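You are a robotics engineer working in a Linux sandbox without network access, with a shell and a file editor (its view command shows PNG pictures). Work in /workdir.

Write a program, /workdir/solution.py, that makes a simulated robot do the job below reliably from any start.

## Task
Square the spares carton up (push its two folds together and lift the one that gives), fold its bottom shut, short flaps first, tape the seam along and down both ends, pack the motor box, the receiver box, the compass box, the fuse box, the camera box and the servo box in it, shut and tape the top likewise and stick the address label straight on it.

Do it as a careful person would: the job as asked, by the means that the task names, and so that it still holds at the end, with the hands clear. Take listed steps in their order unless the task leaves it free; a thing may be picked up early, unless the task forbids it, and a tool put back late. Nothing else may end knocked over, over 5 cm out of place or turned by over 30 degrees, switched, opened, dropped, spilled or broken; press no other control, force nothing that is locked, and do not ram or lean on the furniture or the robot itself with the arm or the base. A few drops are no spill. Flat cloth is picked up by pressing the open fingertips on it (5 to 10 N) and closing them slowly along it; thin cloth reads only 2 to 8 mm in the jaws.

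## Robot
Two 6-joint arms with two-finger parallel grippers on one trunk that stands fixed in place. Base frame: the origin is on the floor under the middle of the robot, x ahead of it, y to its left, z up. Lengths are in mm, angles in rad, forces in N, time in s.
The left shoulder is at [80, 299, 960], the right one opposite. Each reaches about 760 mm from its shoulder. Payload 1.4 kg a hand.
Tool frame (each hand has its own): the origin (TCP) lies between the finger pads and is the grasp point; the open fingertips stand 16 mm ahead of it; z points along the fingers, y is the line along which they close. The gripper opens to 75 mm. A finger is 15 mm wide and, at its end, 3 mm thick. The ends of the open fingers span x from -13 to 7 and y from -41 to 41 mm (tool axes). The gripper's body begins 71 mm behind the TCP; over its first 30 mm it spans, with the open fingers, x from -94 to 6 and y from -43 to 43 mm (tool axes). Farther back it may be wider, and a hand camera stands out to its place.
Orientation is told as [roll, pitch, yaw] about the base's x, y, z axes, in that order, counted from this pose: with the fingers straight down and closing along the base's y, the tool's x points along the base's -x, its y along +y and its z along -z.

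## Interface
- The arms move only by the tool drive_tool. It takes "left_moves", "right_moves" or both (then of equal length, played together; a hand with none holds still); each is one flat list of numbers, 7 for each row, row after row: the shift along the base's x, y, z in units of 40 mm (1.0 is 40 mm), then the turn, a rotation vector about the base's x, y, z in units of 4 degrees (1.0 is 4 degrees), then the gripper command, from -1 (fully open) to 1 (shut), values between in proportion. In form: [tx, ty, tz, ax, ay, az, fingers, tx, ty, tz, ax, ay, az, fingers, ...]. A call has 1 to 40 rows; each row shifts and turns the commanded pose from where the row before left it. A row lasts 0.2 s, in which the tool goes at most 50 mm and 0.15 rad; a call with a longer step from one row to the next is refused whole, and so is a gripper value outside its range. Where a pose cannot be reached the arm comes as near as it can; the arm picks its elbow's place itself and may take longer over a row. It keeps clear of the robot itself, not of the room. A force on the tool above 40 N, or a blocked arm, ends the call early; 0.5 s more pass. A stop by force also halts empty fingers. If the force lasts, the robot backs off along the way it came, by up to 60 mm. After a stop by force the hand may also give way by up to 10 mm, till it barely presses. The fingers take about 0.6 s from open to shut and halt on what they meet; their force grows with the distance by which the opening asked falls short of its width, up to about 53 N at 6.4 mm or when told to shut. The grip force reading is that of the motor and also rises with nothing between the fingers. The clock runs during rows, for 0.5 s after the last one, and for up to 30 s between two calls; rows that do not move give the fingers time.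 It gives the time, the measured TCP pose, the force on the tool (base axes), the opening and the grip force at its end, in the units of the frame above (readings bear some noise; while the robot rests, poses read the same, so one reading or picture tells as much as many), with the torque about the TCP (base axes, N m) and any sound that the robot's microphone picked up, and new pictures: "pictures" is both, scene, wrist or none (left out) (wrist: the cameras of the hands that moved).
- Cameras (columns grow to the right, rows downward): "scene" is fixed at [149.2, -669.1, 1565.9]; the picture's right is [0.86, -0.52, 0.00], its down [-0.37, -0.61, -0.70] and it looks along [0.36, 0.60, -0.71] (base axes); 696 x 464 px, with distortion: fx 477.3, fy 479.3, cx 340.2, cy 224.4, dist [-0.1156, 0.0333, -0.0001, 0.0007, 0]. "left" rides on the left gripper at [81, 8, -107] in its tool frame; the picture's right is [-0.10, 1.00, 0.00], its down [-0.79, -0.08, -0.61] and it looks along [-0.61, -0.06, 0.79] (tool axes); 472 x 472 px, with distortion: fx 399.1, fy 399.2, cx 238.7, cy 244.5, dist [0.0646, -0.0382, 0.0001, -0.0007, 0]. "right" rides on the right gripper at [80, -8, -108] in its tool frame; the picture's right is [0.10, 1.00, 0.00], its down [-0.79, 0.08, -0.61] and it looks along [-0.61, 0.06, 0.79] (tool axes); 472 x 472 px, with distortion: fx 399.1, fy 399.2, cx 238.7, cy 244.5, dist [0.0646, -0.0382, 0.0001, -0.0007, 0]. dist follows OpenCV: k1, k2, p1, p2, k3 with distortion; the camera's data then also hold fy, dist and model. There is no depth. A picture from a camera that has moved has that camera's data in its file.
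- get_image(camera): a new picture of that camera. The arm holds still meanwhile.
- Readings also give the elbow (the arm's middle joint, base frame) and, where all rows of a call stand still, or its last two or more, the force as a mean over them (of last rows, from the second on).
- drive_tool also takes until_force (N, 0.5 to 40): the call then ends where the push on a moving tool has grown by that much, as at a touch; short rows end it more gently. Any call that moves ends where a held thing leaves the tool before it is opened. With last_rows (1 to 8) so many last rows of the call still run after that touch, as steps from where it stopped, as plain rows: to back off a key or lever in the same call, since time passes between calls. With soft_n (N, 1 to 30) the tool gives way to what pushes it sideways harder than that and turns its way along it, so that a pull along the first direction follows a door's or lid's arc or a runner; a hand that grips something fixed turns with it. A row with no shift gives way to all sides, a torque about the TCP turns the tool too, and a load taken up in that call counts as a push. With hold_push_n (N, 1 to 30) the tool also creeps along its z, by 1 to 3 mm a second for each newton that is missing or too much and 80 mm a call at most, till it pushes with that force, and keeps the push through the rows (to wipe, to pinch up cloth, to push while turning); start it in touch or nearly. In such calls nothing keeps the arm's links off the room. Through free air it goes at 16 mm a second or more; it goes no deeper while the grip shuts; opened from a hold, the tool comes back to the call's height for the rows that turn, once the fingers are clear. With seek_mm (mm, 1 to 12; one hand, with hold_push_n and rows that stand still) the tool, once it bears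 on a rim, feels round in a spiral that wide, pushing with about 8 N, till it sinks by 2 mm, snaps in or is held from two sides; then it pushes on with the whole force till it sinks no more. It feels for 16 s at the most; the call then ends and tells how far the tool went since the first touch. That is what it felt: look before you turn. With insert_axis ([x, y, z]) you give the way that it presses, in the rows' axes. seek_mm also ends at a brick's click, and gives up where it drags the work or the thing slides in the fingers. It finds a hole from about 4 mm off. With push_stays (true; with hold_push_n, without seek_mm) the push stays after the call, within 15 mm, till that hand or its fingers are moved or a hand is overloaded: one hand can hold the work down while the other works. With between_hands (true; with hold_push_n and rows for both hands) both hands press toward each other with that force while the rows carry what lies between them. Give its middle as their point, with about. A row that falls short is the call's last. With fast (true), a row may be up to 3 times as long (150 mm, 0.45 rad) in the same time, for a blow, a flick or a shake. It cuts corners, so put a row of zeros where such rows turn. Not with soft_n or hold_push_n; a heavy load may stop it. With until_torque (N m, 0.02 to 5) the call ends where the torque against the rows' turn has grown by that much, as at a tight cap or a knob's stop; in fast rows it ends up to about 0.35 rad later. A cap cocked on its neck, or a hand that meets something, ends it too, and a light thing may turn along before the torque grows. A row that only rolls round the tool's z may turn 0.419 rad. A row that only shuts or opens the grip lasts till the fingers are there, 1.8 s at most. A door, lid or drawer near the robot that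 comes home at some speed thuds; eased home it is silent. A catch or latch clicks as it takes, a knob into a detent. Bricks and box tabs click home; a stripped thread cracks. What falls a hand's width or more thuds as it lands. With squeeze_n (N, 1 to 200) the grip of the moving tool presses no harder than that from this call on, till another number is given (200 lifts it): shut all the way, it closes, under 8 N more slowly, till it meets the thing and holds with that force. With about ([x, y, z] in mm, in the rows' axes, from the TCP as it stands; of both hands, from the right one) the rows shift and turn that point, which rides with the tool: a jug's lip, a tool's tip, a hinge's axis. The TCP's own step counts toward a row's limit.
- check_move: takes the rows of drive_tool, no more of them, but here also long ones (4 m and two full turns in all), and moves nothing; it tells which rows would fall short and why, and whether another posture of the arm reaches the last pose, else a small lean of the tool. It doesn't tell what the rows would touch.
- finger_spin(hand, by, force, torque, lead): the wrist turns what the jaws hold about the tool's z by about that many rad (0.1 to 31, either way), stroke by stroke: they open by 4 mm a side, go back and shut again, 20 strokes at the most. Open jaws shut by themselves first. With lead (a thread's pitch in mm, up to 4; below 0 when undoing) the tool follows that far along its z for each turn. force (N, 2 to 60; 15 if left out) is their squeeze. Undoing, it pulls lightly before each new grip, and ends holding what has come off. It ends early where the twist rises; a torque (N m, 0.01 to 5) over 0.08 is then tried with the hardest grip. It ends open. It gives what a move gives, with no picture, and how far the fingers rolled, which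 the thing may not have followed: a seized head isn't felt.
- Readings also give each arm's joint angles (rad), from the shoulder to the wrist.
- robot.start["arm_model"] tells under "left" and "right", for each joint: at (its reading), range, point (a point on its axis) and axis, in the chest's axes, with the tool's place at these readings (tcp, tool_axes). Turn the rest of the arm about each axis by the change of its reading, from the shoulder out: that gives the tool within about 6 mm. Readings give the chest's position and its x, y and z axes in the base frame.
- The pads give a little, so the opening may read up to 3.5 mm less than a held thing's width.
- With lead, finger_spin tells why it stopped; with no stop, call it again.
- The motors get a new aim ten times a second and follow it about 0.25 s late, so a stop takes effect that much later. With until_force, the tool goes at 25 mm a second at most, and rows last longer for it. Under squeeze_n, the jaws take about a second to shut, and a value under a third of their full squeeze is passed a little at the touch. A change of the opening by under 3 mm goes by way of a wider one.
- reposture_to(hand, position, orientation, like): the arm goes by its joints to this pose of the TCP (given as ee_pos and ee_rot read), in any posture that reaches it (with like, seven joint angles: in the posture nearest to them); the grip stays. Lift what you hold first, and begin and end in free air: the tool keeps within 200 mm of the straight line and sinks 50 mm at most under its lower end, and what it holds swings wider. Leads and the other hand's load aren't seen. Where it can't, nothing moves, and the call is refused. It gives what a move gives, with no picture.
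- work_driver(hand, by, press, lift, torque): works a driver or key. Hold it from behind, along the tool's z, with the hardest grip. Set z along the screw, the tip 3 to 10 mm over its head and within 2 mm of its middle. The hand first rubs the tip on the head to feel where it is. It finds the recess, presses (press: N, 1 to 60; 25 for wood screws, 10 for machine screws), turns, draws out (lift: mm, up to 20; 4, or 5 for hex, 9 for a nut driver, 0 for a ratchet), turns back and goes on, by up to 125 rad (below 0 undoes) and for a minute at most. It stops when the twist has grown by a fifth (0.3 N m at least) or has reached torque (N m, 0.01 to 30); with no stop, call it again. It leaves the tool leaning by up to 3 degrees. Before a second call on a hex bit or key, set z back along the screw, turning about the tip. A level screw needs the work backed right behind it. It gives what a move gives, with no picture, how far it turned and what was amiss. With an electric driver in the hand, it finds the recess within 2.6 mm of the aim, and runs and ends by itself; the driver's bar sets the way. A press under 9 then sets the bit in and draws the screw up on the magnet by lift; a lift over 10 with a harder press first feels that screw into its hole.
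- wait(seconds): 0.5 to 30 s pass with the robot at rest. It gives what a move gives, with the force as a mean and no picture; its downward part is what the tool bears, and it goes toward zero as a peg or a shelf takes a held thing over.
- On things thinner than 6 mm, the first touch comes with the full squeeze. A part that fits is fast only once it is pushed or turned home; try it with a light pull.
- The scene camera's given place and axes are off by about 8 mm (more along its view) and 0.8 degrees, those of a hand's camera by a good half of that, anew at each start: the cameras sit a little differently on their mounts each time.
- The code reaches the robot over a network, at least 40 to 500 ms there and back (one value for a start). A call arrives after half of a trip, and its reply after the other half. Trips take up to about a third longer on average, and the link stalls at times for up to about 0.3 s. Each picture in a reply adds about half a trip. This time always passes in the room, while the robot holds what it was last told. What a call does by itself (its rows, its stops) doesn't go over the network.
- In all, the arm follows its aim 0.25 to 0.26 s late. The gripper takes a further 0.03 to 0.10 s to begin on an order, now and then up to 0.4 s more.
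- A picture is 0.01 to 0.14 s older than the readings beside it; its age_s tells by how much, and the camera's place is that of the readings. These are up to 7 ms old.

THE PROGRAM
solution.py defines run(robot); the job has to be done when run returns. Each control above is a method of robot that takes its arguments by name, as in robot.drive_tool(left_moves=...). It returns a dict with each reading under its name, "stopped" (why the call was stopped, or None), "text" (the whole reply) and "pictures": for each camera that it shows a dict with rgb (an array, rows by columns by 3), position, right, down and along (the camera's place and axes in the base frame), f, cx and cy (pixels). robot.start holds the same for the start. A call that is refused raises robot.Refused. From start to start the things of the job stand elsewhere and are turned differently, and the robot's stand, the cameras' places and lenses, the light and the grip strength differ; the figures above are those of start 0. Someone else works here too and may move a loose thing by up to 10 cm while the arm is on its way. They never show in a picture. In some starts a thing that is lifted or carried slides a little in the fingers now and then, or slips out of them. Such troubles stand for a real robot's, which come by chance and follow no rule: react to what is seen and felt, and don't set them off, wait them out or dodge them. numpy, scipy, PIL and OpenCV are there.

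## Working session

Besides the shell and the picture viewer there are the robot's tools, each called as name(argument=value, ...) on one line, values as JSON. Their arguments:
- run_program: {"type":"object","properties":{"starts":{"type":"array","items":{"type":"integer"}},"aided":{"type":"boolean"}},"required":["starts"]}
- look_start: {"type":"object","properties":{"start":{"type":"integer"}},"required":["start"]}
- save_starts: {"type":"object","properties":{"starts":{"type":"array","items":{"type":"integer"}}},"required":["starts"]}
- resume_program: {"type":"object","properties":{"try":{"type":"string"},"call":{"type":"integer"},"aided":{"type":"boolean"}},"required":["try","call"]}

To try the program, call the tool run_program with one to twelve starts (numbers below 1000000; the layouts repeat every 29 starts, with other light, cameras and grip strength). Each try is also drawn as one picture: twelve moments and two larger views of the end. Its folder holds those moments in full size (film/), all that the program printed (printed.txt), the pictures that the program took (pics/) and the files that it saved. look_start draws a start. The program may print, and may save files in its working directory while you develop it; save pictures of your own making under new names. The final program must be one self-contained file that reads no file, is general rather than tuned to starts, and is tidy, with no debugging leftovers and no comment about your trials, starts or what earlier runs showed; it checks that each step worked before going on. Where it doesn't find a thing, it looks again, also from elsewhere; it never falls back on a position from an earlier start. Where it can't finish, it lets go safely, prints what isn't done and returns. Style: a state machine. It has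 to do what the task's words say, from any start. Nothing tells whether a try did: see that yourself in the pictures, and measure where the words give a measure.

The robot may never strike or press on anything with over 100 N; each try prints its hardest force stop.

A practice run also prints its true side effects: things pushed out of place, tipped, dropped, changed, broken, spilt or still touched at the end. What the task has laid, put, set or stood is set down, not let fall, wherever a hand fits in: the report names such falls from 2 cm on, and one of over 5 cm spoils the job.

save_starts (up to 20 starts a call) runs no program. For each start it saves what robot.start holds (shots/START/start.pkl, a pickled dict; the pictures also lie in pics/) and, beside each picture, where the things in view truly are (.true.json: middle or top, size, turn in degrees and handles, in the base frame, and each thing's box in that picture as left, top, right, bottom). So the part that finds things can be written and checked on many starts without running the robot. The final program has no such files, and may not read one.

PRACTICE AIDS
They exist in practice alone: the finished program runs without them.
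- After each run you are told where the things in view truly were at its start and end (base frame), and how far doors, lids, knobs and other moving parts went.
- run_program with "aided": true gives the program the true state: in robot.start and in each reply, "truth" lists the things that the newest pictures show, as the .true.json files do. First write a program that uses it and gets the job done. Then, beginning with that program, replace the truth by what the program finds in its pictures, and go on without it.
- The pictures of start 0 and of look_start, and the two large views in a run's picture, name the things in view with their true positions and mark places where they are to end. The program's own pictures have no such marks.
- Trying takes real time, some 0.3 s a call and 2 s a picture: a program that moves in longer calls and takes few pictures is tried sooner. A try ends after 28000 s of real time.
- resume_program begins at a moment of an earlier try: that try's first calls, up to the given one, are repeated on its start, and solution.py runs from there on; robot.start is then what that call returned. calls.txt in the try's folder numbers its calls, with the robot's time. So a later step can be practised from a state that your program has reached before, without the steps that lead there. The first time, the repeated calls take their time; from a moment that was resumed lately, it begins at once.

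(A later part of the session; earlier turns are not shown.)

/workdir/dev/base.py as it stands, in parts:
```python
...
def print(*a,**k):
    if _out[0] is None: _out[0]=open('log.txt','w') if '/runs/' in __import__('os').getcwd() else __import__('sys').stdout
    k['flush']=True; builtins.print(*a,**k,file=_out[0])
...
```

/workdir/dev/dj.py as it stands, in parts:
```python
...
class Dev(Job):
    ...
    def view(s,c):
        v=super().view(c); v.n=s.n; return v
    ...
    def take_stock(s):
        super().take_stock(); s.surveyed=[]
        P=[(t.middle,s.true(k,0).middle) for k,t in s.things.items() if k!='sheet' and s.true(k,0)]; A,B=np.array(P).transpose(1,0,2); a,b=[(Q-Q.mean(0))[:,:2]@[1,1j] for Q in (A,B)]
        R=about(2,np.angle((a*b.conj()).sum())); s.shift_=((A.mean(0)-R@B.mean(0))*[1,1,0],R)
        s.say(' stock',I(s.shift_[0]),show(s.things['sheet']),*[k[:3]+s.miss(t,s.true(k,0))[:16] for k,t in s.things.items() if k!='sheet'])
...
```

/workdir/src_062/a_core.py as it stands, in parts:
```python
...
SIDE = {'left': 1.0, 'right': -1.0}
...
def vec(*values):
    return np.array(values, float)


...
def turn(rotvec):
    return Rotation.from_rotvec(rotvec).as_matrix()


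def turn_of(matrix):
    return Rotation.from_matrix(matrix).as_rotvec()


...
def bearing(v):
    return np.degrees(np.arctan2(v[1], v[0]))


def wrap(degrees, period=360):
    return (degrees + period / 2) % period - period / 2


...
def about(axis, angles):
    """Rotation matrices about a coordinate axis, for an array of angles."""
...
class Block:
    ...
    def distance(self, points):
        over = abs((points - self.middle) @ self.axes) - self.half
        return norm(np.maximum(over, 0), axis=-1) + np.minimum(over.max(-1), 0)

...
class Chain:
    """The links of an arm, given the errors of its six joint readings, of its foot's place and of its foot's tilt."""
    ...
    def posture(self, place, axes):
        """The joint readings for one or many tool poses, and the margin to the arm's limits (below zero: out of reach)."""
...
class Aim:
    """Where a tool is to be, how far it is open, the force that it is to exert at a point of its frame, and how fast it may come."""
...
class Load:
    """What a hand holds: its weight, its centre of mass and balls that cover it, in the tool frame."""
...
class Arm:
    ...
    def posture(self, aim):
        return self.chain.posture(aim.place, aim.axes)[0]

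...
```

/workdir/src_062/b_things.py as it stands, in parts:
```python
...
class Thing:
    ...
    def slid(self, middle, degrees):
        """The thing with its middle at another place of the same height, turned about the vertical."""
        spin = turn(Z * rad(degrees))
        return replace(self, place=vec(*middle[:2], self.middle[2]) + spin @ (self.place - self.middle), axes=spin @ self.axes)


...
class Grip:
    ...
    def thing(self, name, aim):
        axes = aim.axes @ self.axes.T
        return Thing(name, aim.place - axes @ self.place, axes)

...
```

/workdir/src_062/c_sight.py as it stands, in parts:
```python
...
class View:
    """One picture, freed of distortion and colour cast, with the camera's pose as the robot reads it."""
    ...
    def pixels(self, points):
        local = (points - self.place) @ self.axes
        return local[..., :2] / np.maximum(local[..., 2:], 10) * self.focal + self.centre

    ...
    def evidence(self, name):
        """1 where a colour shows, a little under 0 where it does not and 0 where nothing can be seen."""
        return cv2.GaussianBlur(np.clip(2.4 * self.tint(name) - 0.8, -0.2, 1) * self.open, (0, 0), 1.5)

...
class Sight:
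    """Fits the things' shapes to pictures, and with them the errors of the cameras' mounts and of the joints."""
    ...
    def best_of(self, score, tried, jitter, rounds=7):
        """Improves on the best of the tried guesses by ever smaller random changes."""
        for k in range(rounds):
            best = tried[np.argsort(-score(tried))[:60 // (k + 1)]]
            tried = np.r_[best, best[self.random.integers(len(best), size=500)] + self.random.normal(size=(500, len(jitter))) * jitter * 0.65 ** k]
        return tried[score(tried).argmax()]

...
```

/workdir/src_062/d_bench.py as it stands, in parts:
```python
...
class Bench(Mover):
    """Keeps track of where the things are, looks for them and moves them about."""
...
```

```bash
cd /workdir && cat src/a_core.py
```

```text
"""Erects, packs, tapes and labels the spares carton with two soft arms. Lengths in mm, forces in N."""
import re
from collections import Counter
from contextlib import suppress
from dataclasses import dataclass, field, replace
from functools import cached_property
from itertools import product

import cv2
import numpy as np
from numpy import cos, sin, radians as rad
from numpy.linalg import norm
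from scipy.ndimage import map_coordinates
from scipy.optimize import least_squares
from scipy.spatial.transform import Rotation

# ---------------------------------------------------------------- geometry

X, Y, Z = np.eye(3)
SIDE = {'left': 1.0, 'right': -1.0}
OTHER = {'left': 'right', 'right': 'left'}
TABLE = 740.0


class Trouble(Exception):
    """A step did not work out."""


def vec(*values):
    return np.array(values, float)


def unit(v):
    return np.asarray(v, float) / norm(v)


def turn(rotvec):
    return Rotation.from_rotvec(rotvec).as_matrix()


def turn_of(matrix):
    return Rotation.from_matrix(matrix).as_rotvec()


def heading(degrees):
    return vec(cos(rad(degrees)), sin(rad(degrees)), 0)


def bearing(v):
    return np.degrees(np.arctan2(v[1], v[0]))


def wrap(degrees, period=360):
    return (degrees + period / 2) % period - period / 2


def swing(start, toward, degrees):
    """The direction `start` turned by so many degrees toward the perpendicular direction `toward`."""
    return start * cos(rad(degrees)) + toward * sin(rad(degrees))


def frame(z, x):
    z = unit(z)
    x = unit(x - z * (x @ z))
    return np.column_stack([x, np.cross(z, x), z])


def pointing(course, dip, roll=0.0):
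    """Tool axes with the fingers along a bearing and dipped below level; without roll the camera hangs underneath."""
    z, x = (swing(heading(course), -Z, dip + more) for more in (0, 90))
    return frame(z, swing(x, np.cross(z, x), roll))


def about(axis, angles):
    """Rotation matrices about a coordinate axis, for an array of angles."""
    i, j = (axis + 1) % 3, (axis + 2) % 3
    out = np.zeros(np.shape(angles) + (3, 3))
    out[..., axis, axis] = 1
    out[..., i, i] = out[..., j, j] = cos(angles)
    out[..., j, i] = sin(angles)
    out[..., i, j] = -sin(angles)
    return out


CUBE = np.array(list(product((-1.0, 1.0), repeat=3)))
LATTICE = np.array(list(product(np.linspace(-1, 1, 7), repeat=3)))
GLOBE = np.array([swing(heading(a), Z, e) for a in range(9, 360, 18) for e in (-89, -45, -1, 1, 45, 89)])


@dataclass
class Block:
    """A cuboid: its middle, its axes as columns, its half sizes, its colour and the radii by which it is rounded."""
    middle: np.ndarray
    axes: np.ndarray
    half: np.ndarray
    tint: str = ''
    radii: tuple = ()

    def distance(self, points):
        over = abs((points - self.middle) @ self.axes) - self.half
        return norm(np.maximum(over, 0), axis=-1) + np.minimum(over.max(-1), 0)

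    def corners(self):
        local = np.sign(GLOBE) * (self.half - self.radii) + GLOBE * self.radii if self.radii else CUBE * self.half
        return self.middle + local @ self.axes.T

    def hides(self, eye, points):
        start, rays = (eye - self.middle) @ self.axes, (points - eye) @ self.axes + 1e-9
        near, far = np.sort([(-self.half - start) / rays, (self.half - start) / rays], axis=0)
        return np.maximum(near.max(-1), 0) < np.minimum(far.min(-1), 1 - 2 / norm(rays, axis=-1))


def block(middle, size, tint='', radii=()):
    return Block(vec(*middle), np.eye(3), vec(*size) / 2, tint, radii)


# ---------------------------------------------------------------- the arms

JOINT_LOW = vec(-2.55, -1.536, 0.44, -1.536, -1.536, -2.059)
JOINT_HIGH = vec(2.55, 2.059, 3.054, 1.536, 1.536, 2.059)
STIFFNESS = vec(80, 80, 80, 10, 10, 10) * 1000
FRICTION = rad([0.2, 0.33, 0.42, 0.2, 0.3, 0.25])
STRIDE = vec(450, 450, 400, 260, 200, 150)
FLANGE = np.array([[0, 0, 1], [0, 1, 0], [-1, 0, 0.]])
TIP = vec(-3, 0, 16)
TRUNK = [block((0, 0, 832), (344, 910, 104)), *(block((60, 300 * sign, 920), (140, 130, 70)) for sign in (1, -1))]
FINGER_BALLS = [(x, y, z, r) for z, y, r, xs in [(12, 1, 4, (-9, 3)), (-4, 2, 6, (-16, -7, 1)), (-22, 4, 8, (-25, -13, -1)),
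                                                 (-42, 7, 11, (-38, -21, -4)), (-63, 13, 14, (-80, -55, -31, -7))] for x in xs]


class Chain:
    """The links of an arm, given the errors of its six joint readings, of its foot's place and of its foot's tilt."""

    def __init__(self, side, errors=np.zeros(11)):
        self.side, self.offsets = side, errors[..., :6]
        self.foot = vec(60, 300 * SIDE[side], 960) + errors[..., 6:9]
        self.stand = about(0, errors[..., 9]) @ about(1, errors[..., 10])

    def links(self, q):
        """Places and axes of the shoulder, elbow, both wrist joints and the tool, for one or many postures."""
        q = np.moveaxis(q + self.offsets, -1, 0)
        base = self.stand @ about(2, q[0])
        upper = base @ about(1, q[1])
        fore = upper @ about(1, q[2] - np.pi / 2)
        wrist = fore @ about(1, q[3])
        hand = wrist @ about(2, q[4]) @ about(0, q[5])
        axes = [upper, fore, wrist, hand, hand @ FLANGE]
        places = [self.foot + base @ vec(20, 0, 0)]
        for matrix, step in zip(axes, [(0, 0, 264), (245, 0, 60), (74, 0, 0), (166.35, 0, -44)]):
            places.append(places[-1] + matrix @ vec(*step))
        return places, axes

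    def tool(self, q):
        places, axes = self.links(q)
        return places[-1], axes[-1]

    def posture(self, place, axes):
        """The joint readings for one or many tool poses, and the margin to the arm's limits (below zero: out of reach)."""
        w = np.moveaxis((place - 166.35 * axes[..., 2] - 44 * axes[..., 0] - self.foot) @ self.stand, -1, 0)
        yaw = np.arctan2(w[1], w[0])
        m = np.moveaxis(about(2, -yaw) @ self.stand.T @ axes @ FLANGE.T, (-2, -1), (0, 1))
        pitch = (np.arctan2(-m[2, 0], m[0, 0]) + 2) % (2 * np.pi) - 2
        r, z = np.hypot(w[0], w[1]) - 20 - 74 * cos(pitch), w[2] + 74 * sin(pitch)
        upper, fore, reach = 264.0, np.hypot(245, 60), np.hypot(r, z)
        bend = np.arccos(np.clip((reach ** 2 - upper ** 2 - fore ** 2) / (2 * upper * fore), -1, 1))
        shoulder = np.arctan2(r, z) - np.arctan2(fore * sin(bend), upper + fore * cos(bend))
        elbow = bend + np.arctan2(60, 245)
        q = np.stack([yaw, shoulder, elbow, pitch - shoulder - elbow + np.pi / 2,
                      np.arcsin(np.clip(m[1, 0], -1, 1)), np.arctan2(-m[1, 2], m[1, 1])], -1) - self.offsets
        return q, np.minimum(joint_margin(q), (upper + fore - reach - 4) / 100)

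    def torques(self, q, point, force):
        """What the joints must give, in one or many postures, for a force that is exerted at a point of the tool frame."""
        places, axes = self.links(q)
        spot, level = places[-1] + axes[-1] @ point, axes[0][..., 1]
        joints = zip([self.foot, *places[:4], places[3]], [Z, level, level, level, axes[2][..., 2], axes[3][..., 0]])
        return np.stack([np.cross(shaft, spot - pivot) @ force for pivot, shaft in joints], -1)

    def balls(self, q, opening, extra=()):
        """Balls (middles, radii) that cover the arm, and what it holds, in each of the postures q."""
        hand = [(x, s * (opening / 2 + y), z, r) for x, y, z, r in FINGER_BALLS for s in (1, -1)]
        hand += [(x, y, -85, 16) for x in (-78, -44, -10) for y in (-28, 28)]
        hand += [(-44, 0, z, 31) for z in (-110, -145, -180)]
        hand += [(x, 8 * SIDE[self.side], -112, r) for x, r in [(5, 7), (25, 7), (45, 7), (65, 7), (86, 18)]]
        groups = [[(0, 0, z, r) for z, r in [(60, 50), (120, 34), (160, 34), (200, 34), (264, 52)]],
                  [(x, 0, 60, r) for x, r in [(35, 42), (95, 30), (140, 30), (185, 30), (245, 44)]],
                  [(40, 0, 45, 30), (74, 0, 65, 36)], [], hand + list(extra)]
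        groups = [np.reshape(group, (-1, 4)) for group in groups]
        middles = [place[:, None] + group[:, :3] @ matrix.swapaxes(1, 2)
                   for place, matrix, group in zip(*self.links(np.atleast_2d(q)), groups)]
        return np.concatenate(middles, 1), np.concatenate(groups)[:, 3]


def joint_margin(q):
    return np.minimum(q - JOINT_LOW, JOINT_HIGH - q).min(-1)


@dataclass
class Aim:
    """Where a tool is to be, how far it is open, the force that it is to exert at a point of its frame, and how fast it may come."""
    place: np.ndarray
    axes: np.ndarray
    opening: float = 0.0
    force: np.ndarray = field(default_factory=lambda: np.zeros(3))
    point: np.ndarray = field(default_factory=lambda: TIP)
    speed: float = np.inf

    @staticmethod
    def at(spot, axes, opening=0.0, force=(0, 0, 0), point=TIP):
        return Aim(spot - axes @ point, axes, opening, vec(*force), point)

    @staticmethod
    def touching(spot, normal, axes, press=0.0, opening=0.0):
        """The fingertips' foremost corner on a surface with the given outward normal."""
        x, y, _ = normal @ axes
        return Aim.at(spot, axes, opening, -press * normal, TIP - vec(8 * np.clip(3 * x, -1, 1), 2 * y + opening / 2 * np.clip(10 * y, -1, 1), 0))

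    @property
    def spot(self):
        return self.place + self.axes @ self.point

    def shifted(self, by):
        return replace(self, place=self.place + by, force=np.zeros(3))

    def backed(self, distance):
        return self.shifted(-distance * self.axes[:, 2])

    def opened(self, opening):
        return replace(self, opening=opening)

    def pushing(self, force):
        return replace(self, force=force)

    def gently(self):
        return replace(self, speed=25)

    def toward(self, goal, share):
        axes = turn(turn_of(goal.axes @ self.axes.T) * share) @ self.axes
        start = self.place + self.axes @ goal.point
        return Aim.at(start + (goal.spot - start) * share, axes, goal.opening,
                      self.force + (goal.force - self.force) * share, goal.point)


@dataclass
class Load:
    """What a hand holds: its weight, its centre of mass and balls that cover it, in the tool frame."""
    weight: float = 0.0
    middle: np.ndarray = field(default_factory=lambda: np.zeros(3))
    balls: tuple = ()


class Arm:
    """One arm: its readings, what it was last told, and its chain of links as drawn and as it truly is."""

    def __init__(self, side, reply):
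        self.side = side
        self.chain = self.nominal = Chain(side)
        self.load = Load()
        self.read(reply)
        self.adopt_reading()

    def read(self, reply):
        a, s = reply[self.side + '_joint angles'], -SIDE[self.side]
        self.joints = vec(s * a[0], a[1], a[3], a[4], -s * (a[5] - np.pi / 2), s * a[6])
        self.force = vec(*reply[self.side + '_ft_force'])
        self.width = reply[self.side + '_width']
        self.squeeze = reply[self.side + '_grip_force']

    def adopt_reading(self):
        """Goes on from where the arm is: after a stop the robot takes the measured pose as its command."""
        self.aim, self.wanted, self.drag = self.now(), self.joints, np.zeros(6)
        self.told = self.nominal.tool(self.motors(self.aim)[0])

    def now(self):
        return self.aim_of(self.joints, 0.0 if self.squeeze > 3 else self.width)

    def aim_of(self, q, opening):
        return Aim(*self.chain.tool(q), opening)

    def posture(self, aim):
        return self.chain.posture(aim.place, aim.axes)[0]

    def motors(self, aim):
        """The joint command with which the soft arm rests at the aim, and its margin to the limits."""
        q, margin = self.chain.posture(aim.place, aim.axes)
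        loads = [(aim.point, aim.force), (self.load.middle, self.load.weight * Z)]
        command = q + sum(self.chain.torques(q, point, force) / STIFFNESS for point, force in loads if force.any())
        return command, np.minimum(margin, joint_margin(command))

    def step(self, aim):
        """The shift and turn that take the arm on to the aim, with a lead against its joints' friction."""
        q = self.motors(aim)[0]
        self.drag = np.clip(self.drag + q - self.wanted, -FRICTION, FRICTION)
        place, axes = self.nominal.tool(np.clip(q + self.drag, JOINT_LOW + 0.005, JOINT_HIGH - 0.005))
        step = np.r_[place - self.told[0], turn_of(axes @ self.told[1].T)]
        self.told, self.wanted, self.aim = (place, axes), q, aim
        return step

    def learn_droop(self, share):
        """Takes a share of what the hand lacks of its aim, in free air, into the commands from now on."""
        aim, now = self.aim_of(self.posture(self.aim), 0), self.now()
        shift, angle = aim.place - now.place, turn_of(aim.axes @ now.axes.T)
        if norm(shift) > 10 and (self.force + self.load.weight * Z) @ unit(shift) < -6:
            raise Trouble(f'the {self.side} hand has met something')
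        self.told = self.told[0] - share * shift, turn(-share * angle) @ self.told[1]

    def reached(self):
        """Where the aim's spot has truly got to."""
        return replace(self.now(), point=self.aim.point).spot

    def margin(self, aim):
        """How far the command for an aim stays from the joints' limits and from the trunk; below zero it cannot be given."""
        q, margin = self.motors(aim)
        middles, radii = self.nominal.balls(q, aim.opening)
        room = np.min([(b.distance(middles) - radii)[:, 5:].min(1) for b in TRUNK], 0)
        return np.minimum(margin, room.reshape(np.shape(margin)) / 100)

    def room(self, aim, blocks):
        """How far the arm stays from its limits and, but for its fingers, from the table and the blocks."""
        middles, radii = self.chain.balls(self.posture(aim), aim.opening)
        gaps = np.min([middles[..., 2] - TABLE, *(b.distance(middles) for b in blocks)], 0) - radii
        return np.minimum(150 * self.margin(aim), gaps[:, radii > 10].min(1))

    def eased(self, aim, most=45, margin=0.04):
        """The aim, pitched about its spot by as little as brings it within reach."""
        axis, tried = np.cross(Z, heading(np.degrees(self.posture(aim)[0]))), []
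        for degrees in sorted(range(-most, most + 1), key=abs):
            pitched = Aim.at(aim.spot, turn(axis * rad(degrees)) @ aim.axes, aim.opening, aim.force, aim.point)
            tried.append((self.margin(pitched), pitched))
            if tried[-1][0] >= margin:
                break
        return max(tried, key=lambda pair: pair[0])[1]


class Mover:
    """Drives both arms along straight lines or along planned ways round the things on the table."""

    def __init__(self, robot):
        self.robot = robot
        self.arms = {side: Arm(side, robot.start) for side in SIDE}
        self.left, self.right = self.arms['left'], self.arms['right']
        self.random = np.random.default_rng(0)
        self.heard = []

    def obstacles(self):
        return TRUNK

    def send(self, **arguments):
        reply = self.robot.drive_tool(**arguments)
        for arm in self.arms.values():
            arm.read(reply)
        self.heard += (reply.get('heard') or '').replace(',', ' ').split()
        return reply

    def play(self, rows, **options):
        """Sends rows of aims (one dict by side for each row), forty to a call."""
        moves = {side + '_moves': [] for side in rows[0]}
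        for row in rows:
            steps = {side: self.arms[side].step(aim) for side, aim in row.items()}
            parts = 1 + int(max(max(norm(step[:3]) / 49, norm(step[3:]) / 0.148) for step in steps.values()))
            for side, step in steps.items():
                moves[side + '_moves'] += np.r_[step[:3] / 40 / parts, step[3:] / rad(4) / parts, 1 - row[side].opening / 37.5].tolist() * parts
        for first in range(0, max(map(len, moves.values())), 40 * 7):
            reply = self.send(**{key: numbers[first:first + 40 * 7] for key, numbers in moves.items()}, **options)
            shortfalls = np.array(re.findall(r'short by ([\d.]+) mm and ([\d.]+) rad', reply['text']), float).reshape(-1, 2)
            if reply['stopped'] or (shortfalls.sum(0) > (5, 0.07)).any():
                for side in SIDE if reply['stopped'] else rows[0]:
                    self.arms[side].adopt_reading()
                raise Trouble('a move ended early: ' + str(reply['stopped'] or 'out of reach'))

    def rows_for(self, side, start, goal, speed):
        """How many rows a hand needs from one aim to the next, as a real number."""
        arm = self.arms[side]
        places, axes = arm.nominal.tool([arm.motors(start.toward(goal, share))[0] for share in np.linspace(0, 1, 5)])
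        shift = norm(np.diff(places, axis=0), axis=1).max()
        angle = norm(turn_of(axes[1:] @ axes[:-1].swapaxes(1, 2)), axis=1).max()
        return 4 * max(shift / (min(speed, goal.speed) * 0.2), angle / min(0.135, 0.04 + speed / 1800))

    def move(self, speed=120, rest=0, squeeze=None, **ways):
        """Moves hands straight from aim to aim; two ways of equal length keep in step at every aim."""
        ways = {side: [self.arms[side].aim, *(way if isinstance(way, list) else [way])] for side, way in ways.items()}
        costs = {side: np.array([self.rows_for(side, a, b, speed) + 1e-3 for a, b in zip(way, way[1:])])
                 for side, way in ways.items()}
        if len({len(way) for way in ways.values()}) == 1:
            costs = dict.fromkeys(ways, np.max(list(costs.values()), 0))
        count = int(max(cost.sum() for cost in costs.values())) + 1
        rows = [{} for _ in range(count)]
        for side, way in ways.items():
            marks = np.r_[0, np.cumsum(costs[side])]
            for row, t in zip(rows, np.interp(np.arange(1, count + 1) / count, marks / marks[-1], range(len(way)))):
                i = min(int(t), len(way) - 2)
                row[side] = way[i].toward(way[i + 1], t - i)
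        self.play(rows + rows[-1:] * rest, **({'squeeze_n': squeeze} if squeeze else {}))

    def fingers(self, side, opening, rest=2, squeeze=None):
        self.move(rest=rest, squeeze=squeeze, **{side: self.arms[side].aim.opened(opening)})

    def gaps(self, side, q, opening, blocks, laden=True):
        """For each posture and each ball of an arm, its distance from the table, the blocks and the other arm; and the radii."""
        arm, other = self.arms[side], self.arms[OTHER[side]]
        middles, radii = arm.chain.balls(q, opening, arm.load.balls if laden else ())
        gap = middles[..., 2] - TABLE
        for b in blocks:
            gap = np.minimum(gap, b.distance(middles))
        (theirs,), sizes = other.chain.balls(other.posture(other.aim), other.aim.opening, other.load.balls)
        squares = (middles ** 2).sum(-1)[..., None] - 2 * middles @ theirs.T + (theirs ** 2).sum(-1)
        return (np.minimum(gap, (np.sqrt(abs(squares)) - sizes - 12).min(-1)) - radii)[:, 1:], radii[1:]

    def slack(self, side, aims, blocks, laden=False):
        """For each aim, the room that the arm keeps from its limits and from the blocks; thin parts need less of it."""
        arm = self.arms[side]
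        q, margin = arm.chain.posture(np.array([aim.place for aim in aims]), np.array([aim.axes for aim in aims]))
        room, within = 150 * margin, margin > 0
        gaps, radii = self.gaps(side, q[within], aims[0].opening, blocks, laden)
        room[within] = np.minimum(room[within], (gaps * (0.7 + 8 / radii)).min(1))
        return room

    def roomy(self, side, aim, blocks=(), most=30):
        """The aim, turned about its spot by as little as keeps the arm well within its limits and clear of the blocks."""
        arm, best = self.arms[side], np.zeros(3)
        for scale in most * 0.4 ** np.arange(3):
            turns = best + scale * LATTICE
            turns = turns[norm(turns, axis=1) <= most]
            room = arm.room(Aim.at(aim.spot, turn(rad(turns)) @ aim.axes, aim.opening, aim.force, aim.point), blocks)
            best = turns[np.argmax(np.minimum(room, 14) + 2 * np.minimum(room, 6) - norm(turns, axis=1) / 3)]
        return Aim.at(aim.spot, turn(rad(best)) @ aim.axes, aim.opening, aim.force, aim.point)

    def plan(self, side, goal, room=28):
        """A way in joint space to the goal that keeps clear of everything known: two random trees, then short cuts."""
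        arm, blocks = self.arms[side], self.obstacles()
        low, high = np.maximum(JOINT_LOW + 0.1, vec(-1.4, -0.7, 0.7, -9, -9, -9)), np.minimum(JOINT_HIGH - 0.1, vec(1.4, 1.3, 9, 9, 9, 9))
        ends = np.array([arm.posture(arm.aim), arm.posture(goal)])
        scale = np.maximum(STRIDE, 250 * (arm.load.weight > 2))
        at_ends = self.gaps(side, ends, goal.opening, blocks)[0]

        def free(a, b):
            q = np.linspace(a, b, int(norm((b - a) * scale) / 14) + 2)
            from_ends = norm((q[:, None] - ends) * scale, axis=-1)
            needed = np.minimum(room, (at_ends - 42 / room + room / 230 * from_ends[..., None]).min(1))
            return all((self.gaps(side, q[k::3], goal.opening, blocks)[0] >= needed[k::3]).all() for k in range(min(3, len(q))))

        way = list(ends) if free(*ends) else None
        trees = [[[ends[0]]], [[ends[1]]]]
        for attempt in range(500 if way is None else 0):
            centre = ends[0] + (ends[1] - ends[0]) * self.random.choice([0, 1, self.random.random()])
            spread = self.random.uniform(15, 90 + attempt)
            q = np.clip(centre + spread * (self.random.normal(size=6) - vec(0, 0.6, 0.4, 0, 0, 0)) / scale, low, high)
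            reached = []
            for tree in trees:
                branch = min(tree, key=lambda path: norm((path[-1] - q) * scale))
                if free(branch[-1], q):
                    tree.append(branch + [q])
                    reached.append(branch)
            if len(reached) == 2:
                way = reached[0] + [q] + reached[1][::-1]
                break
        if way is None and room > 7:
            return self.plan(side, goal, room // 2)
        if way is None:
            raise Trouble(f'no free way for the {side} arm')
        for _ in range(40):
            if len(way) > 2:
                i, j = sorted(self.random.choice(len(way) - 1, 2, replace=False))
                a, b = (way[k] + (way[k + 1] - way[k]) * self.random.choice([end, self.random.random()]) for k, end in [(i, 0), (j, 1)])
                if free(a, b):
                    way = way[:i + 1] + [a, b] + way[j + 1:]
                    way = way[:1] + [q for before, q in zip(way, way[1:]) if norm(q - before) > 1e-9]
        steps = [q for a, b in zip(way, way[1:]) for q in np.linspace(a, b, int(norm((b - a) * scale) / 45) + 2)[1:]]
        return [arm.aim_of(q, goal.opening) for q in steps[:-1]] + [goal]

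    def travel(self, **goals):
        """Takes the hands through free air to their goals, one after the other."""
        for side, goal in goals.items():
            if self.arms[side].margin(goal) < 0:
                raise Trouble(f'a place is out of reach of the {side} arm')
            if self.arms[side].aim.opening > goal.opening + 20:
                self.fingers(side, goal.opening, 1)
            self.move(speed=220, rest=2, **{side: self.plan(side, goal)})
            self.arms[side].learn_droop(0.6)

    def home_in(self, *sides):
        """Makes up for what hands in free air still lack of their aims."""
        for _ in range(2):
            astray = {side: self.arms[side].aim for side in sides if norm(self.arms[side].reached() - self.arms[side].aim.spot) > 1.5}
            for side in astray:
                self.arms[side].learn_droop(0.9)
            if astray:
                self.move(rest=1, **astray)
```

View /workdir/v/a.png

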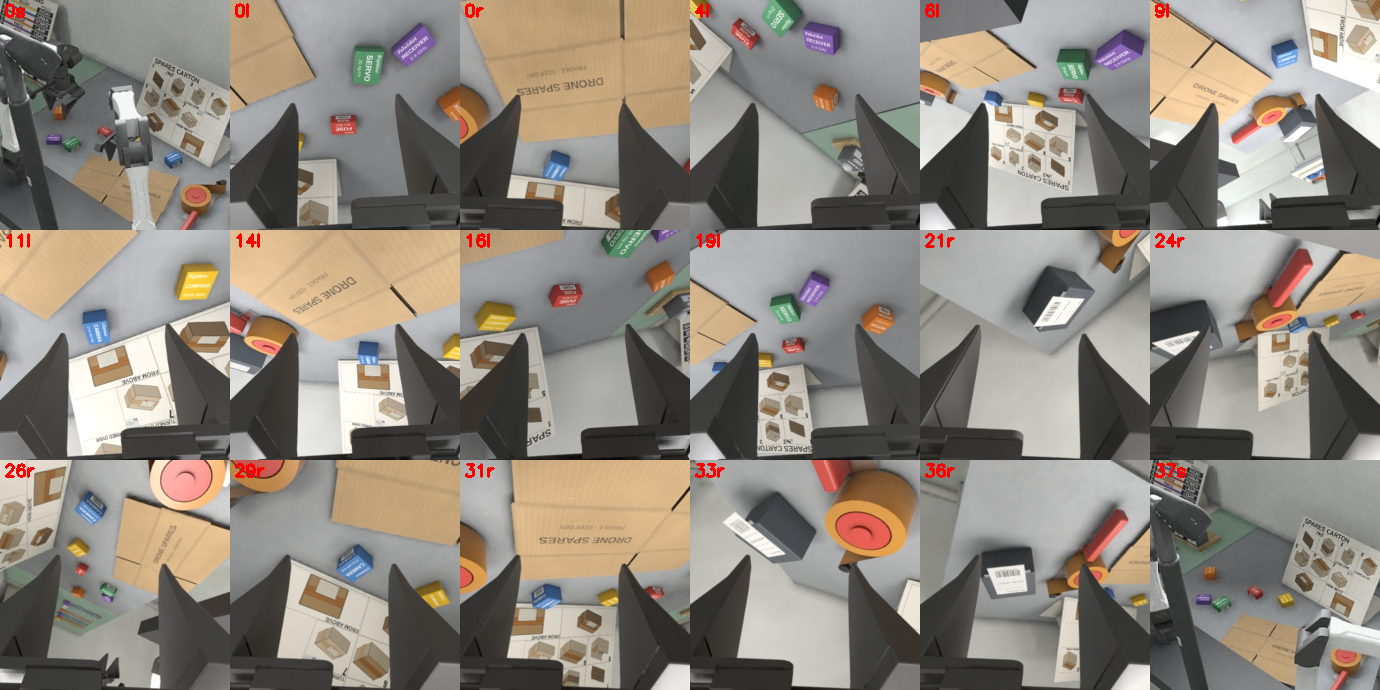

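```bash
cd /workdir && cat > dev/sv.py <<'EOF'
"""offline take_stock on an unaided run's survey pictures"""
import os; os.environ.setdefault('OMP_NUM_THREADS','1')
import sys,glob,json,types,time
sys.path[:0]=['/workdir/src','/workdir/dev']
from e_job import *
np.set_printoptions(precision=1, suppress=True, linewidth=200)
def load(run,upto=18):
    R=glob.glob(f'/workdir/runs/{run}*')[0]; P=[]
    for f in sorted(glob.glob(R+'/pics/*.png'))[:upto]:
        p=json.load(open(f[:-3]+'json')); p['rgb']=cv2.imread(f)[:,:,::-1]; P.append((f.split('_')[-1][:-4],p))
    def q(c,p):
        axes=turn(turn_of(np.column_stack([p[k] for k in ('right','down','along')])))@MOUNTS[c][1].T
        return Chain(c).posture(vec(*p['position'])-axes@MOUNTS[c][0],axes)[0]
    mk=lambda j:types.SimpleNamespace(joints=j,width=75,aim=Aim(Z,np.eye(3)),load=Load())
    arms={c:mk(q(c,p)) for c,p in P[:3] if c in SIDE}; casts={c:[] for c in DOUBTS}; views=[]
    P[:3]=[P[2],P[0],P[1]]
    for i,(c,p) in enumerate(P):
        if i==3: arms['right']=mk(q('right',P[16][1]))
        if c in SIDE: arms[c]=mk(q(c,p))
        views.append(View(c,p,dict(arms),casts[c]))
    b=Bench.__new__(Bench); b.surveyed=views; b.arms={}
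    return b
if __name__=='__main__':
    _fit=Sight.fit
    def fit(s,views,wanted,*a,**k):
        r=_fit(s,views,wanted,*a,**k)
        for (w,_),f in zip(wanted,r):
            if w.name=='carton' or os.environ.get('ALL'): print('  ',len(views),'cal' if k.get('calibrate') else '',w.name,w.place,round(bearing(w.axes[:,0])),'->',f.thing.place,round(bearing(f.thing.axes[:,0])),f'{f.support:.2f}/{f.count}')
        return r
    Sight.fit=fit
    for run in sys.argv[1:]:
        b=load(run,int(os.environ.get('N',18))); t=time.time()
        try: b.take_stock(); print(run,'ok',time.time()-t)
        except Trouble as e: print(run,e)
EOF
ALL=1 python3 dev/sv.py 062_start152; grep -m3 -A1 "stock" runs/063_start152*/log.txt | cut -c1-300; grep -m2 "see.*carton" runs/063_start152*/log.txt; cat src/b_things.py
```

```text
   2  carton [329.8  83.4 746.1] -67 -> [307.3  78.2 746.1] -75 0.47/70
   2  carton [344.9  84.8 746.1] 133 -> [307.5  72.1 746.1] 113 0.37/70
   2  carton [308.2  69.8 746.1] 83 -> [331.4  79.4 746.1] 92 0.71/63
   2  gun [ 513.5 -224.5  769. ] 12 -> [ 521.1 -228.4  769. ] 11 0.98/61
   2  feeder [ 195.  -409.4  815. ] 65 -> [ 198.1 -388.8  815. ] 75 0.17/71
   2  feeder [ 194.7 -409.2  815. ] 90 -> [ 195.7 -409.4  815. ] 80 0.09/70
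   2  feeder [ 194.9 -409.3  815. ] 40 -> [ 192. -432.  815.] 30 0.12/68
   2  motor [438.3 567.1 740. ] -42 -> [441.4 568.5 740. ] -41 0.91/11
   2  receiver [315.8 466.4 740. ] -46 -> [314.5 465.2 740. ] -47 1.00/4
   2  compass [523.9 199.4 740. ] 147 -> [524.4 197.9 740. ] 147 1.00/3
   2  fuse [483.7 337.1 740. ] -98 -> [481.6 330.9 740. ] -97 1.00/6
   2  camera [533.4  12.4 740. ] 159 -> [528.    8.5 740. ] 160 0.80/5
   2  servo [343.8 391.  740. ] 171 -> [342.6 384.2 740. ] 174 0.83/12
   18 cal carton [331.4  79.4 746.1] 92 -> [314.7  58.2 744.6] 108 0.71/877
   18 cal gun [ 521.1 -228.4  769. ] 11 -> [ 539.2 -242.   769. ] 11 0.86/721
   18 cal motor [441.4 568.5 740. ] -41 -> [465.9 555.  740. ] -48 0.98/89
   18 cal receiver [314.5 465.2 740. ] -47 -> [338.2 453.9 740. ] -51 1.00/142
   18 cal compass [524.4 197.9 740. ] 147 -> [542.9 186.4 740. ] 154 0.99/151
   18 cal fuse [481.6 330.9 740. ] -97 -> [502.  318.1 740. ] -93 0.83/122
   18 cal camera [528.    8.5 740. ] 160 -> [547.   -4.9 740. ] 162 0.87/199
   18 cal servo [342.6 384.2 740. ] 174 -> [364.2 374.9 740. ] 172 0.95/157
   18  carton [366.2  59.2 746.1] 71 -> [364.6  61.1 746.1] 77 0.09/1007
   18  carton [362.8  70.8 746.1] 96 -> [314.8  59.3 744.5] 108 0.80/896
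   18  gun [ 533.8 -235.5  769. ] 13 -> [ 538.6 -242.4  769. ] 11 0.89/716
   18  feeder [ 466.6 -413.2  815. ] 30 -> [ 466.6 -414.7  815. ] 29 0.80/399
   18  motor [465.9 556.3 740. ] 42 -> [465.1 556.1 740. ] 42 0.98/91
   18  receiver [337.3 454.5 740. ] 129 -> [337.5 454.3 740. ] 129 0.98/148
   18  compass [544.1 185.7 740. ] -26 -> [543.2 186.3 740. ] -26 0.99/150
   18  fuse [503.  319.2 740. ] 87 -> [500.9 319.  740. ] 87 0.83/119
   18  camera [549.2  -4.  740. ] 164 -> [547.7  -4.8 740. ] 163 0.92/200
   18  servo [362.6 375.8 740. ] 171 -> [363.2 375.5 740. ] 172 0.95/155
   18 cal sheet [624.8  65.6 740. ] 1 -> [624.8  65.6 740. ] 1 0.00/0
   18 cal carton [314.8  59.3 744.5] -72 -> [317.7  56.5 745.9] -74 0.92/854
   18 cal gun [ 538.6 -242.4  769. ] 11 -> [ 542.5 -244.9  769. ] 10 0.88/722
   18 cal feeder [ 466.6 -414.7  815. ] 29 -> [ 468.9 -415.2  815. ] 29 0.80/398
   18 cal motor [465.1 556.1 740. ] 42 -> [471.9 553.1 740. ] 42 0.98/88
   18 cal receiver [337.5 454.3 740. ] 129 -> [343.  452.1 740. ] 129 1.00/142
   18 cal compass [543.2 186.3 740. ] -26 -> [548.8 182.2 740. ] -26 0.99/153
   18 cal fuse [500.9 319.  740. ] 87 -> [507.4 315.2 740. ] 87 0.82/119
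   18 cal camera [547.7  -4.8 740. ] 163 -> [552.4  -9.1 740. ] 162 0.91/198
   18 cal servo [363.2 375.5 740. ] 172 -> [368.7 372.9 740. ] 172 0.96/159
062_start152 ok 10.384418249130249
 stock [-6 1 0] sheet[622 63 740] y1 card[2 -1 0]-0 true gund[0 0 0]+0 feed[-1 0 0]+0 motd[0 1 0]+1 recd[-1 0 0]+0 comd[1 0 0]-0 fusd[0 0 0]+1 camd[0 -1 0]-0 serd[0 0 0]+0
== park_gun #31 t=59
 see[83, 85, 86] carton[314 60 747] D107 sh3 fl[0 0 0 -1 0 0 0 0] d[-2 3 1]+0 true sh2 fl[0 . 0 0 0 . 0 0] sup0.93/215
 see[94, 96, 97] carton[442 -11 747] D87 sh3 fl[0 0 0 -1 0 0 0 0] d[-1 1 1]+0 true sh2 fl[0 . 0 0 0 . 0 0] sup1.00/181
from a_core import *  # build: skip


# ---------------------------------------------------------------- the things

WALLS = ('front', 'right', 'back', 'left')
FLAPS = [(wall, end) for end in (-1, 1) for wall in WALLS]
FLAP, CARD = 80.0, 3.0
BOXES = {'motor': ((46, 46, 38), 'orange'), 'receiver': ((58, 38, 24), 'purple'), 'compass': ((50, 50, 28), 'yellow'),
         'fuse': ((56, 36, 26), 'red'), 'camera': ((56, 44, 36), 'blue'), 'servo': ((60, 48, 28), 'green')}
SHAPES = {name: [block((0, 0, size[2] / 2), size, tint)] for name, (size, tint) in BOXES.items()}
SHAPES['gun'] = [block((-229, 33, 1), (130, 22, 32.5), 'red', (6, 6, 6)), block((-104, 59, 25.5), (71, 71, 1), 'red', (35.5, 35.5, 0)),
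                 block((-104, 59, 0), (106, 106, 50), 'tape', (53, 53, 0)), block((0, 0, 0), (24.6, 24.6, 48), 'tape', (12.3, 12.3, 0)),
                 Block(vec(-34, 39, 0), about(2, rad(27.5)), vec(0.2, 50, 24), 'tape'), block((2, 20, 0), (16, 18, 44)), block((0, 0, 26), (24, 24, 2))]
SHAPES['label'] = [block((0, 0, 0), (114, 76, 0.2), 'white')]
SHAPES['feeder'] = [block((30, 0, -38), (110, 118, 74), 'dark'), *SHAPES['label']]
SHEET_UP = swing(Z, X, 29)
SHAPES['sheet'] = [Block(150 * SHEET_UP + 40 * np.cross(Y, SHEET_UP), frame(SHEET_UP, X), vec(48, 220, 160))]
SHEET_PROBES = {tint: np.array([left * Y + up * SHEET_UP for left, up in spots]) for tint, spots in {
    'ink': [(143, 222), (43, 230), (-55, 230), (-153, 230), (146, 138), (48, 140), (-50, 132), (125, 45), (80, 45), (-70, 62), (-125, 62)],
    'paper': [(97, 228), (-8, 228), (-102, 228), (60, 187), (-120, 140), (-170, 140), (175, 50), (25, 50), (-20, 50), (-175, 50), (60, 95)]}.items()}
SHAPES['unknown'] = [block((500, 0, 30), (1000, 1800, 100)), block((770, 0, 160), (400, 660, 400))]
BALLS = {name: [(*corner * (vec(*size) / 2 - 9) + size[2] / 2 * Z, 12) for corner in CUBE] for name, (size, _) in BOXES.items()}
BALLS['gun'] = [*((x, y, z, r) for x, y, r in [(0, 0, 14), (-11, 16, 12), (-45, 20, 18)] for z in (-14, 14)),
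                *((*vec(-104, 59, 0) + 28 * heading(a), 32) for a in range(0, 360, 60)), *((x, 33, 0, 19) for x in range(-170, -290, -22))]
BALLS['label'] = [(x, y, 0, 22) for x in (-10, 38) for y in (-20, 20)]


@dataclass
class Thing:
    """Something rigid: its name, the place of its origin and its axes as columns."""
    name: str
    place: np.ndarray
    axes: np.ndarray

    @cached_property
    def blocks(self):
        return [replace(b, middle=self.at(*b.middle), axes=self.axes @ b.axes) for b in SHAPES[self.name]]

    def at(self, *local):
        return self.place + self.axes @ vec(*local)

    def varied(self, change):
        """The thing, shifted along its own axes and turned about them (in degrees)."""
        return replace(self, place=self.at(*change[:3]), axes=self.axes @ turn(rad(change[3:6])))

    @property
    def middle(self):
        return self.at(-141, 50, 0) if self.name == 'gun' else self.blocks[0].middle if self.name in BOXES else self.place

    def likes(self):
        """The thing in each of the ways to name its sides that cannot be told apart."""
        if self.name not in BOXES:
            return [self]
        period = 90 if np.ptp(BOXES[self.name][0][:2]) == 0 else 180
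        ends = [self] if self.axes[2, 2] > 0.5 else [self, self.slid(self.middle, 180)]
        return [end.varied(vec(0, 0, 0, 0, 0, degrees)) for end in ends for degrees in range(0, 360, period)]

    def lies(self):
        """The thing on the table, on each of the faces on which it may have come to rest."""
        if self.name not in BOXES:
            return [self]
        return [replace(self, axes=axes).slid(self.middle, 0).lifted(0) for axes in (np.eye(3), about(0, rad(90)), about(1, rad(90)))]

    def lifted(self, height):
        """The thing with its lowest corner so high over the table."""
        return replace(self, place=self.place + (TABLE + height - min(b.corners()[:, 2].min() for b in self.blocks)) * Z)

    def balls(self):
        balls = np.array(BALLS[self.name])
        return self.place + balls[:, :3] @ self.axes.T, balls[:, 3]

    def slid(self, middle, degrees):
        """The thing with its middle at another place of the same height, turned about the vertical."""
        spin = turn(Z * rad(degrees))
        return replace(self, place=vec(*middle[:2], self.middle[2]) + spin @ (self.place - self.middle), axes=spin @ self.axes)


@dataclass
class Carton(Thing):
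    """Its origin is its middle; its axes run along the front wall, from bottom to top and from front to back."""
    shear: float = 90.0
    flaps: np.ndarray = field(default_factory=lambda: np.zeros(8))

    @property
    def seam(self):
        return bearing(-self.axes[:, 0])

    @property
    def lying(self):
        return self.axes[2, 2] > 0.5

    def rolled(self, degrees):
        return replace(self, axes=self.axes @ about(0, -rad(degrees)))

    def lid(self):
        """Of the standing carton: the middle of its upper end, and the ways along its seam and across it."""
        return self.place + 50.5 * Z, heading(self.seam), heading(self.seam - 90)

    def folded(self, long=None, short=None):
        flaps = self.flaps.copy()
        for first, angle in [(4, long), (5, short)]:
            flaps[first::2] = flaps[first::2] if angle is None else angle
        return replace(self, flaps=flaps)

    def wall(self, name):
        """Middle of a wall's inner face, its outward normal, its half length and its half height."""
        u, _, w = self.axes.T
        side, normal = swing(u, w, self.shear), swing(u, w, self.shear - 90)
        shift, out = {'front': (-80 * side, -w), 'back': (80 * side, w), 'left': (-110 * u, -normal), 'right': (110 * u, normal)}[name]
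        return (self.place + shift, out, *((110, 50.5) if name in ('front', 'back') else (80, 47)))

    @cached_property
    def blocks(self):
        """The four walls, the four bottom flaps and the four top flaps."""
        up, found = self.axes[:, 1], {}
        for name in WALLS:
            middle, out, length, height = self.wall(name)
            middle, along = middle + out * CARD / 2, np.cross(up, out)
            found[name] = Block(middle, np.array([along, up, out]).T, vec(length, height, CARD / 2), 'card')
            for end in (-1, 1):
                reach, face = (swing(up * end, -out, self.flaps[FLAPS.index((name, end))] + more) for more in (0, 90))
                found[name, end] = Block(middle + up * end * height + reach * FLAP / 2, np.array([along, reach, face]).T,
                                         vec(length - 3, FLAP / 2, CARD / 2), 'card')
        return [found[key] for key in (*WALLS, *FLAPS)]

    def varied(self, change):
        """As any thing, and sheared and with its flaps turned; lying, it keeps its front wall at the same height."""
        shear, moved = self.shear + change[6], super().varied(change)
        rise = 80 * (sin(rad(shear)) - sin(rad(self.shear))) * self.axes[2, 2] * Z
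        return replace(moved, place=moved.place + rise, shear=shear, flaps=self.flaps + change[7:])


def standing(place, seam, lower):
    """The carton upright, its seam along a bearing, on its open (0) or shut (90) lower flaps, with the upper ones open."""
    height = TABLE + (131 if lower == 0 else 54)
    axes = np.column_stack([-heading(seam), Z, heading(seam + 90)])
    return Carton('carton', vec(*place[:2], height), axes, 90.0, np.repeat([float(lower), 0.0], 4))


@dataclass
class Grip:
    """How a hand holds a thing: the tool's place and axes in the thing's frame, and the width between the jaws."""
    place: np.ndarray
    axes: np.ndarray
    width: float

    @staticmethod
    def of(thing, aim, width):
        return Grip((aim.place - thing.place) @ thing.axes, thing.axes.T @ aim.axes, width)

    def on(self, thing, opening=0.0, force=(0, 0, 0)):
        """The hand's aim for a pose of the thing; its spot is the thing's origin."""
        return Aim.at(thing.place, thing.axes @ self.axes, opening, force, -self.place @ self.axes)

    def squared(self):
        """The grip once the jaws have turned the thing square to them."""
        spin = turn(-Z * rad(wrap(bearing(self.axes[:, 1]), 90)))
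        return replace(self, place=spin @ self.place, axes=spin @ self.axes)

    def thing(self, name, aim):
        axes = aim.axes @ self.axes.T
        return Thing(name, aim.place - axes @ self.place, axes)

    def load(self, name):
        weight, middle = (4.6, vec(-122, 42, 0)) if name == 'gun' else (0.6 * (name in BOXES), 15 * Z)
        balls = [(*(vec(*ball[:3]) - self.place) @ self.axes, ball[3]) for ball in BALLS[name]]
        return Load(weight, (middle - self.place) @ self.axes, balls)
```

```bash
cd /workdir && cat dev/ed.py; cat > /tmp/t1.py <<'EOF'
import sys; sys.path.insert(0,'/workdir/dev')
from sv import *
def seek(self, thing, views, span, degrees, shun=(), cap=99):
    probes = {tint: points - thing.middle for tint, points in self.probes(thing).items()}
    maps = {tint: [(view, view.evidence(tint)) for view in views] for tint in probes}
    limits = vec(*span, degrees)
    def score(guesses):
        places = thing.middle + guesses * (1, 1, 0); total=0
        for tint,p in probes.items():
            points=places[:, None] + p @ about(2, rad(guesses[:, 2])).swapaxes(1, 2)
            total += np.minimum(sum(cv2.remap(seen, np.float32(view.pixels(points)), None, cv2.INTER_LINEAR) for view, seen in maps[tint]),cap).mean(1)
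        return total - 99 * sum(b.distance(places) < 25 for b in shun) - 99 * (abs(guesses) > 1.3 * limits).any(1)
    count = int(np.clip(np.prod(span) / 20, 600, 6000))
    best = self.best_of(score, self.random.uniform(-1, 1, (count, 3)) * limits, np.minimum(limits / 3, (20, 20, 25)))
    return thing.slid(thing.middle + best, best[2])
for run in sys.argv[1:]:
    b=load(run); V=b.surveyed
    try: b.take_stock()
    except Trouble as e: print(run,e); continue
    t=b.things['carton']; o=f'{run} {t.place[:2]}'
    for cap in (99,3,1):
        o+=f' | cap{cap}'
        for k in range(3):
            g=seek(b.sight,*HAUNTS[1][:1],V,*HAUNTS[1][1:],b.things['sheet'].blocks,cap)
            o+=f' {norm(g.place-t.place):.0f}/{wrap(g.seam-t.seam,180):.0f}'
    print(o,flush=True)
EOF
(python3 /tmp/t1.py $(ls -d runs/060_* | xargs -n1 basename) > /tmp/o1 &  python3 /tmp/t1.py $(ls -d runs/062_* | xargs -n1 basename) > /tmp/o2; wait); cat /tmp/o1 /tmp/o2
```

```text
import glob
def R(x,y,count=1):
    hits=[f for f in glob.glob('/workdir/src/*.py')+['/workdir/dev/dj.py'] if __import__('os').path.exists(f) and x in open(f).read()]
    assert len(hits)==1,(hits,x); s=open(hits[0]).read(); assert count is None or s.count(x)==count,(s.count(x),x); open(hits[0],'w').write(s.replace(x,y))
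def D(name,new):
    """replace a whole def (method or function) by name"""
    import re
    hits=[(f,m) for f in glob.glob('/workdir/src/*.py') for m in re.finditer(r'^( *)def '+name+r'\(',open(f).read(),re.M)]
    assert len(hits)==1,(name,hits); f,m=hits[0]; s=open(f).read(); n=len(m.group(1))
    e=re.compile(r'\n+(?= {0,%d}\S)|\n*\Z'%n).search(s,m.end()); new=new.strip('\n')
    open(f,'w').write(s[:m.start()]+new+(s[e.start():] if new else s[e.end():]))
060_start117 [491.8  39.4] | cap99 4/1 0/0 3/0 | cap3 3/-0 4/1 3/1 | cap1 3/-2 6/-1 4/-1
060_start120 [460.4  -3.8] | cap99 2/-0 2/-0 2/-1 | cap3 2/-0 1/-1 3/0 | cap1 1/1 5/-0 6/2
060_start122 [368.8   4.7] | cap99 4/-1 5/0 3/-1 | cap3 8/3 4/0 9/1 | cap1 7/3 6/2 8/2
060_start124 [521.3  63.8] | cap99 3/-0 1/-0 4/-0 | cap3 2/-2 4/2 10/1 | cap1 5/5 9/3 4/4
060_start125 [498.8  54. ] | cap99 1/1 3/-0 5/0 | cap3 2/1 2/5 9/-1 | cap1 7/2 8/2 15/0
060_start127 [485.   69.5] | cap99 2/0 4/-0 3/-0 | cap3 1/0 10/-3 2/-1 | cap1 10/1 4/1 4/0
060_start131 [413.3  11.8] | cap99 0/0 1/1 5/0 | cap3 6/1 5/2 5/1 | cap1 5/-0 6/0 3/2
060_start132 [477.8 -75.4] | cap99 2/-0 3/0 2/-0 | cap3 1/0 3/1 5/-0 | cap1 4/3 10/-1 3/-0
060_start143 [498.5  75.3] | cap99 3/-0 2/0 4/1 | cap3 5/1 4/1 4/-0 | cap1 3/2 9/0 6/0
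060_start144 [449.3  25.2] | cap99 3/0 1/3 3/1 | cap3 2/1 6/3 4/-0 | cap1 9/0 7/-0 6/1
062_start145 [478.5  39.9] | cap99 1/-0 1/-0 1/-0 | cap3 2/-0 3/0 9/-1 | cap1 4/-0 9/1 4/1
062_start147 [513.8  -6.3] | cap99 3/-1 2/-0 4/-0 | cap3 8/1 6/-1 9/3 | cap1 6/0 4/1 5/0
062_start148 [363.1  21. ] | cap99 3/0 2/-0 1/-1 | cap3 4/3 7/1 6/3 | cap1 12/3 7/2 8/3
062_start150 [532.1 113.3] | cap99 2/-0 2/0 4/-0 | cap3 3/2 3/3 5/3 | cap1 4/1 2/-1 4/-0
062_start152 [317.7  56.5] | cap99 82/-30 83/-19 4/0 | cap3 9/0 14/-2 4/-6 | cap1 13/0 10/-1 16/1
062_start155 [442.9 108.4] | cap99 2/-1 1/-0 3/-1 | cap3 5/1 9/-1 3/-1 | cap1 5/-2 4/2 8/-0
062_start157 [487.9  78.9] | cap99 1/1 2/0 2/-0 | cap3 8/1 6/2 6/-0 | cap1 1/1 6/-1 8/1
062_start158 [398.6 -25.3] | cap99 2/2 2/0 2/-0 | cap3 7/2 4/-0 7/2 | cap1 5/1 6/1 9/1
062_start159 [379.    0.2] | cap99 4/1 3/1 2/0 | cap3 6/2 7/-1 7/2 | cap1 7/1 10/-1 7/0
062_start172 [498.   73.7] | cap99 2/-0 2/-0 2/1 | cap3 1/1 6/1 4/0 | cap1 8/-0 4/0 8/-0
```

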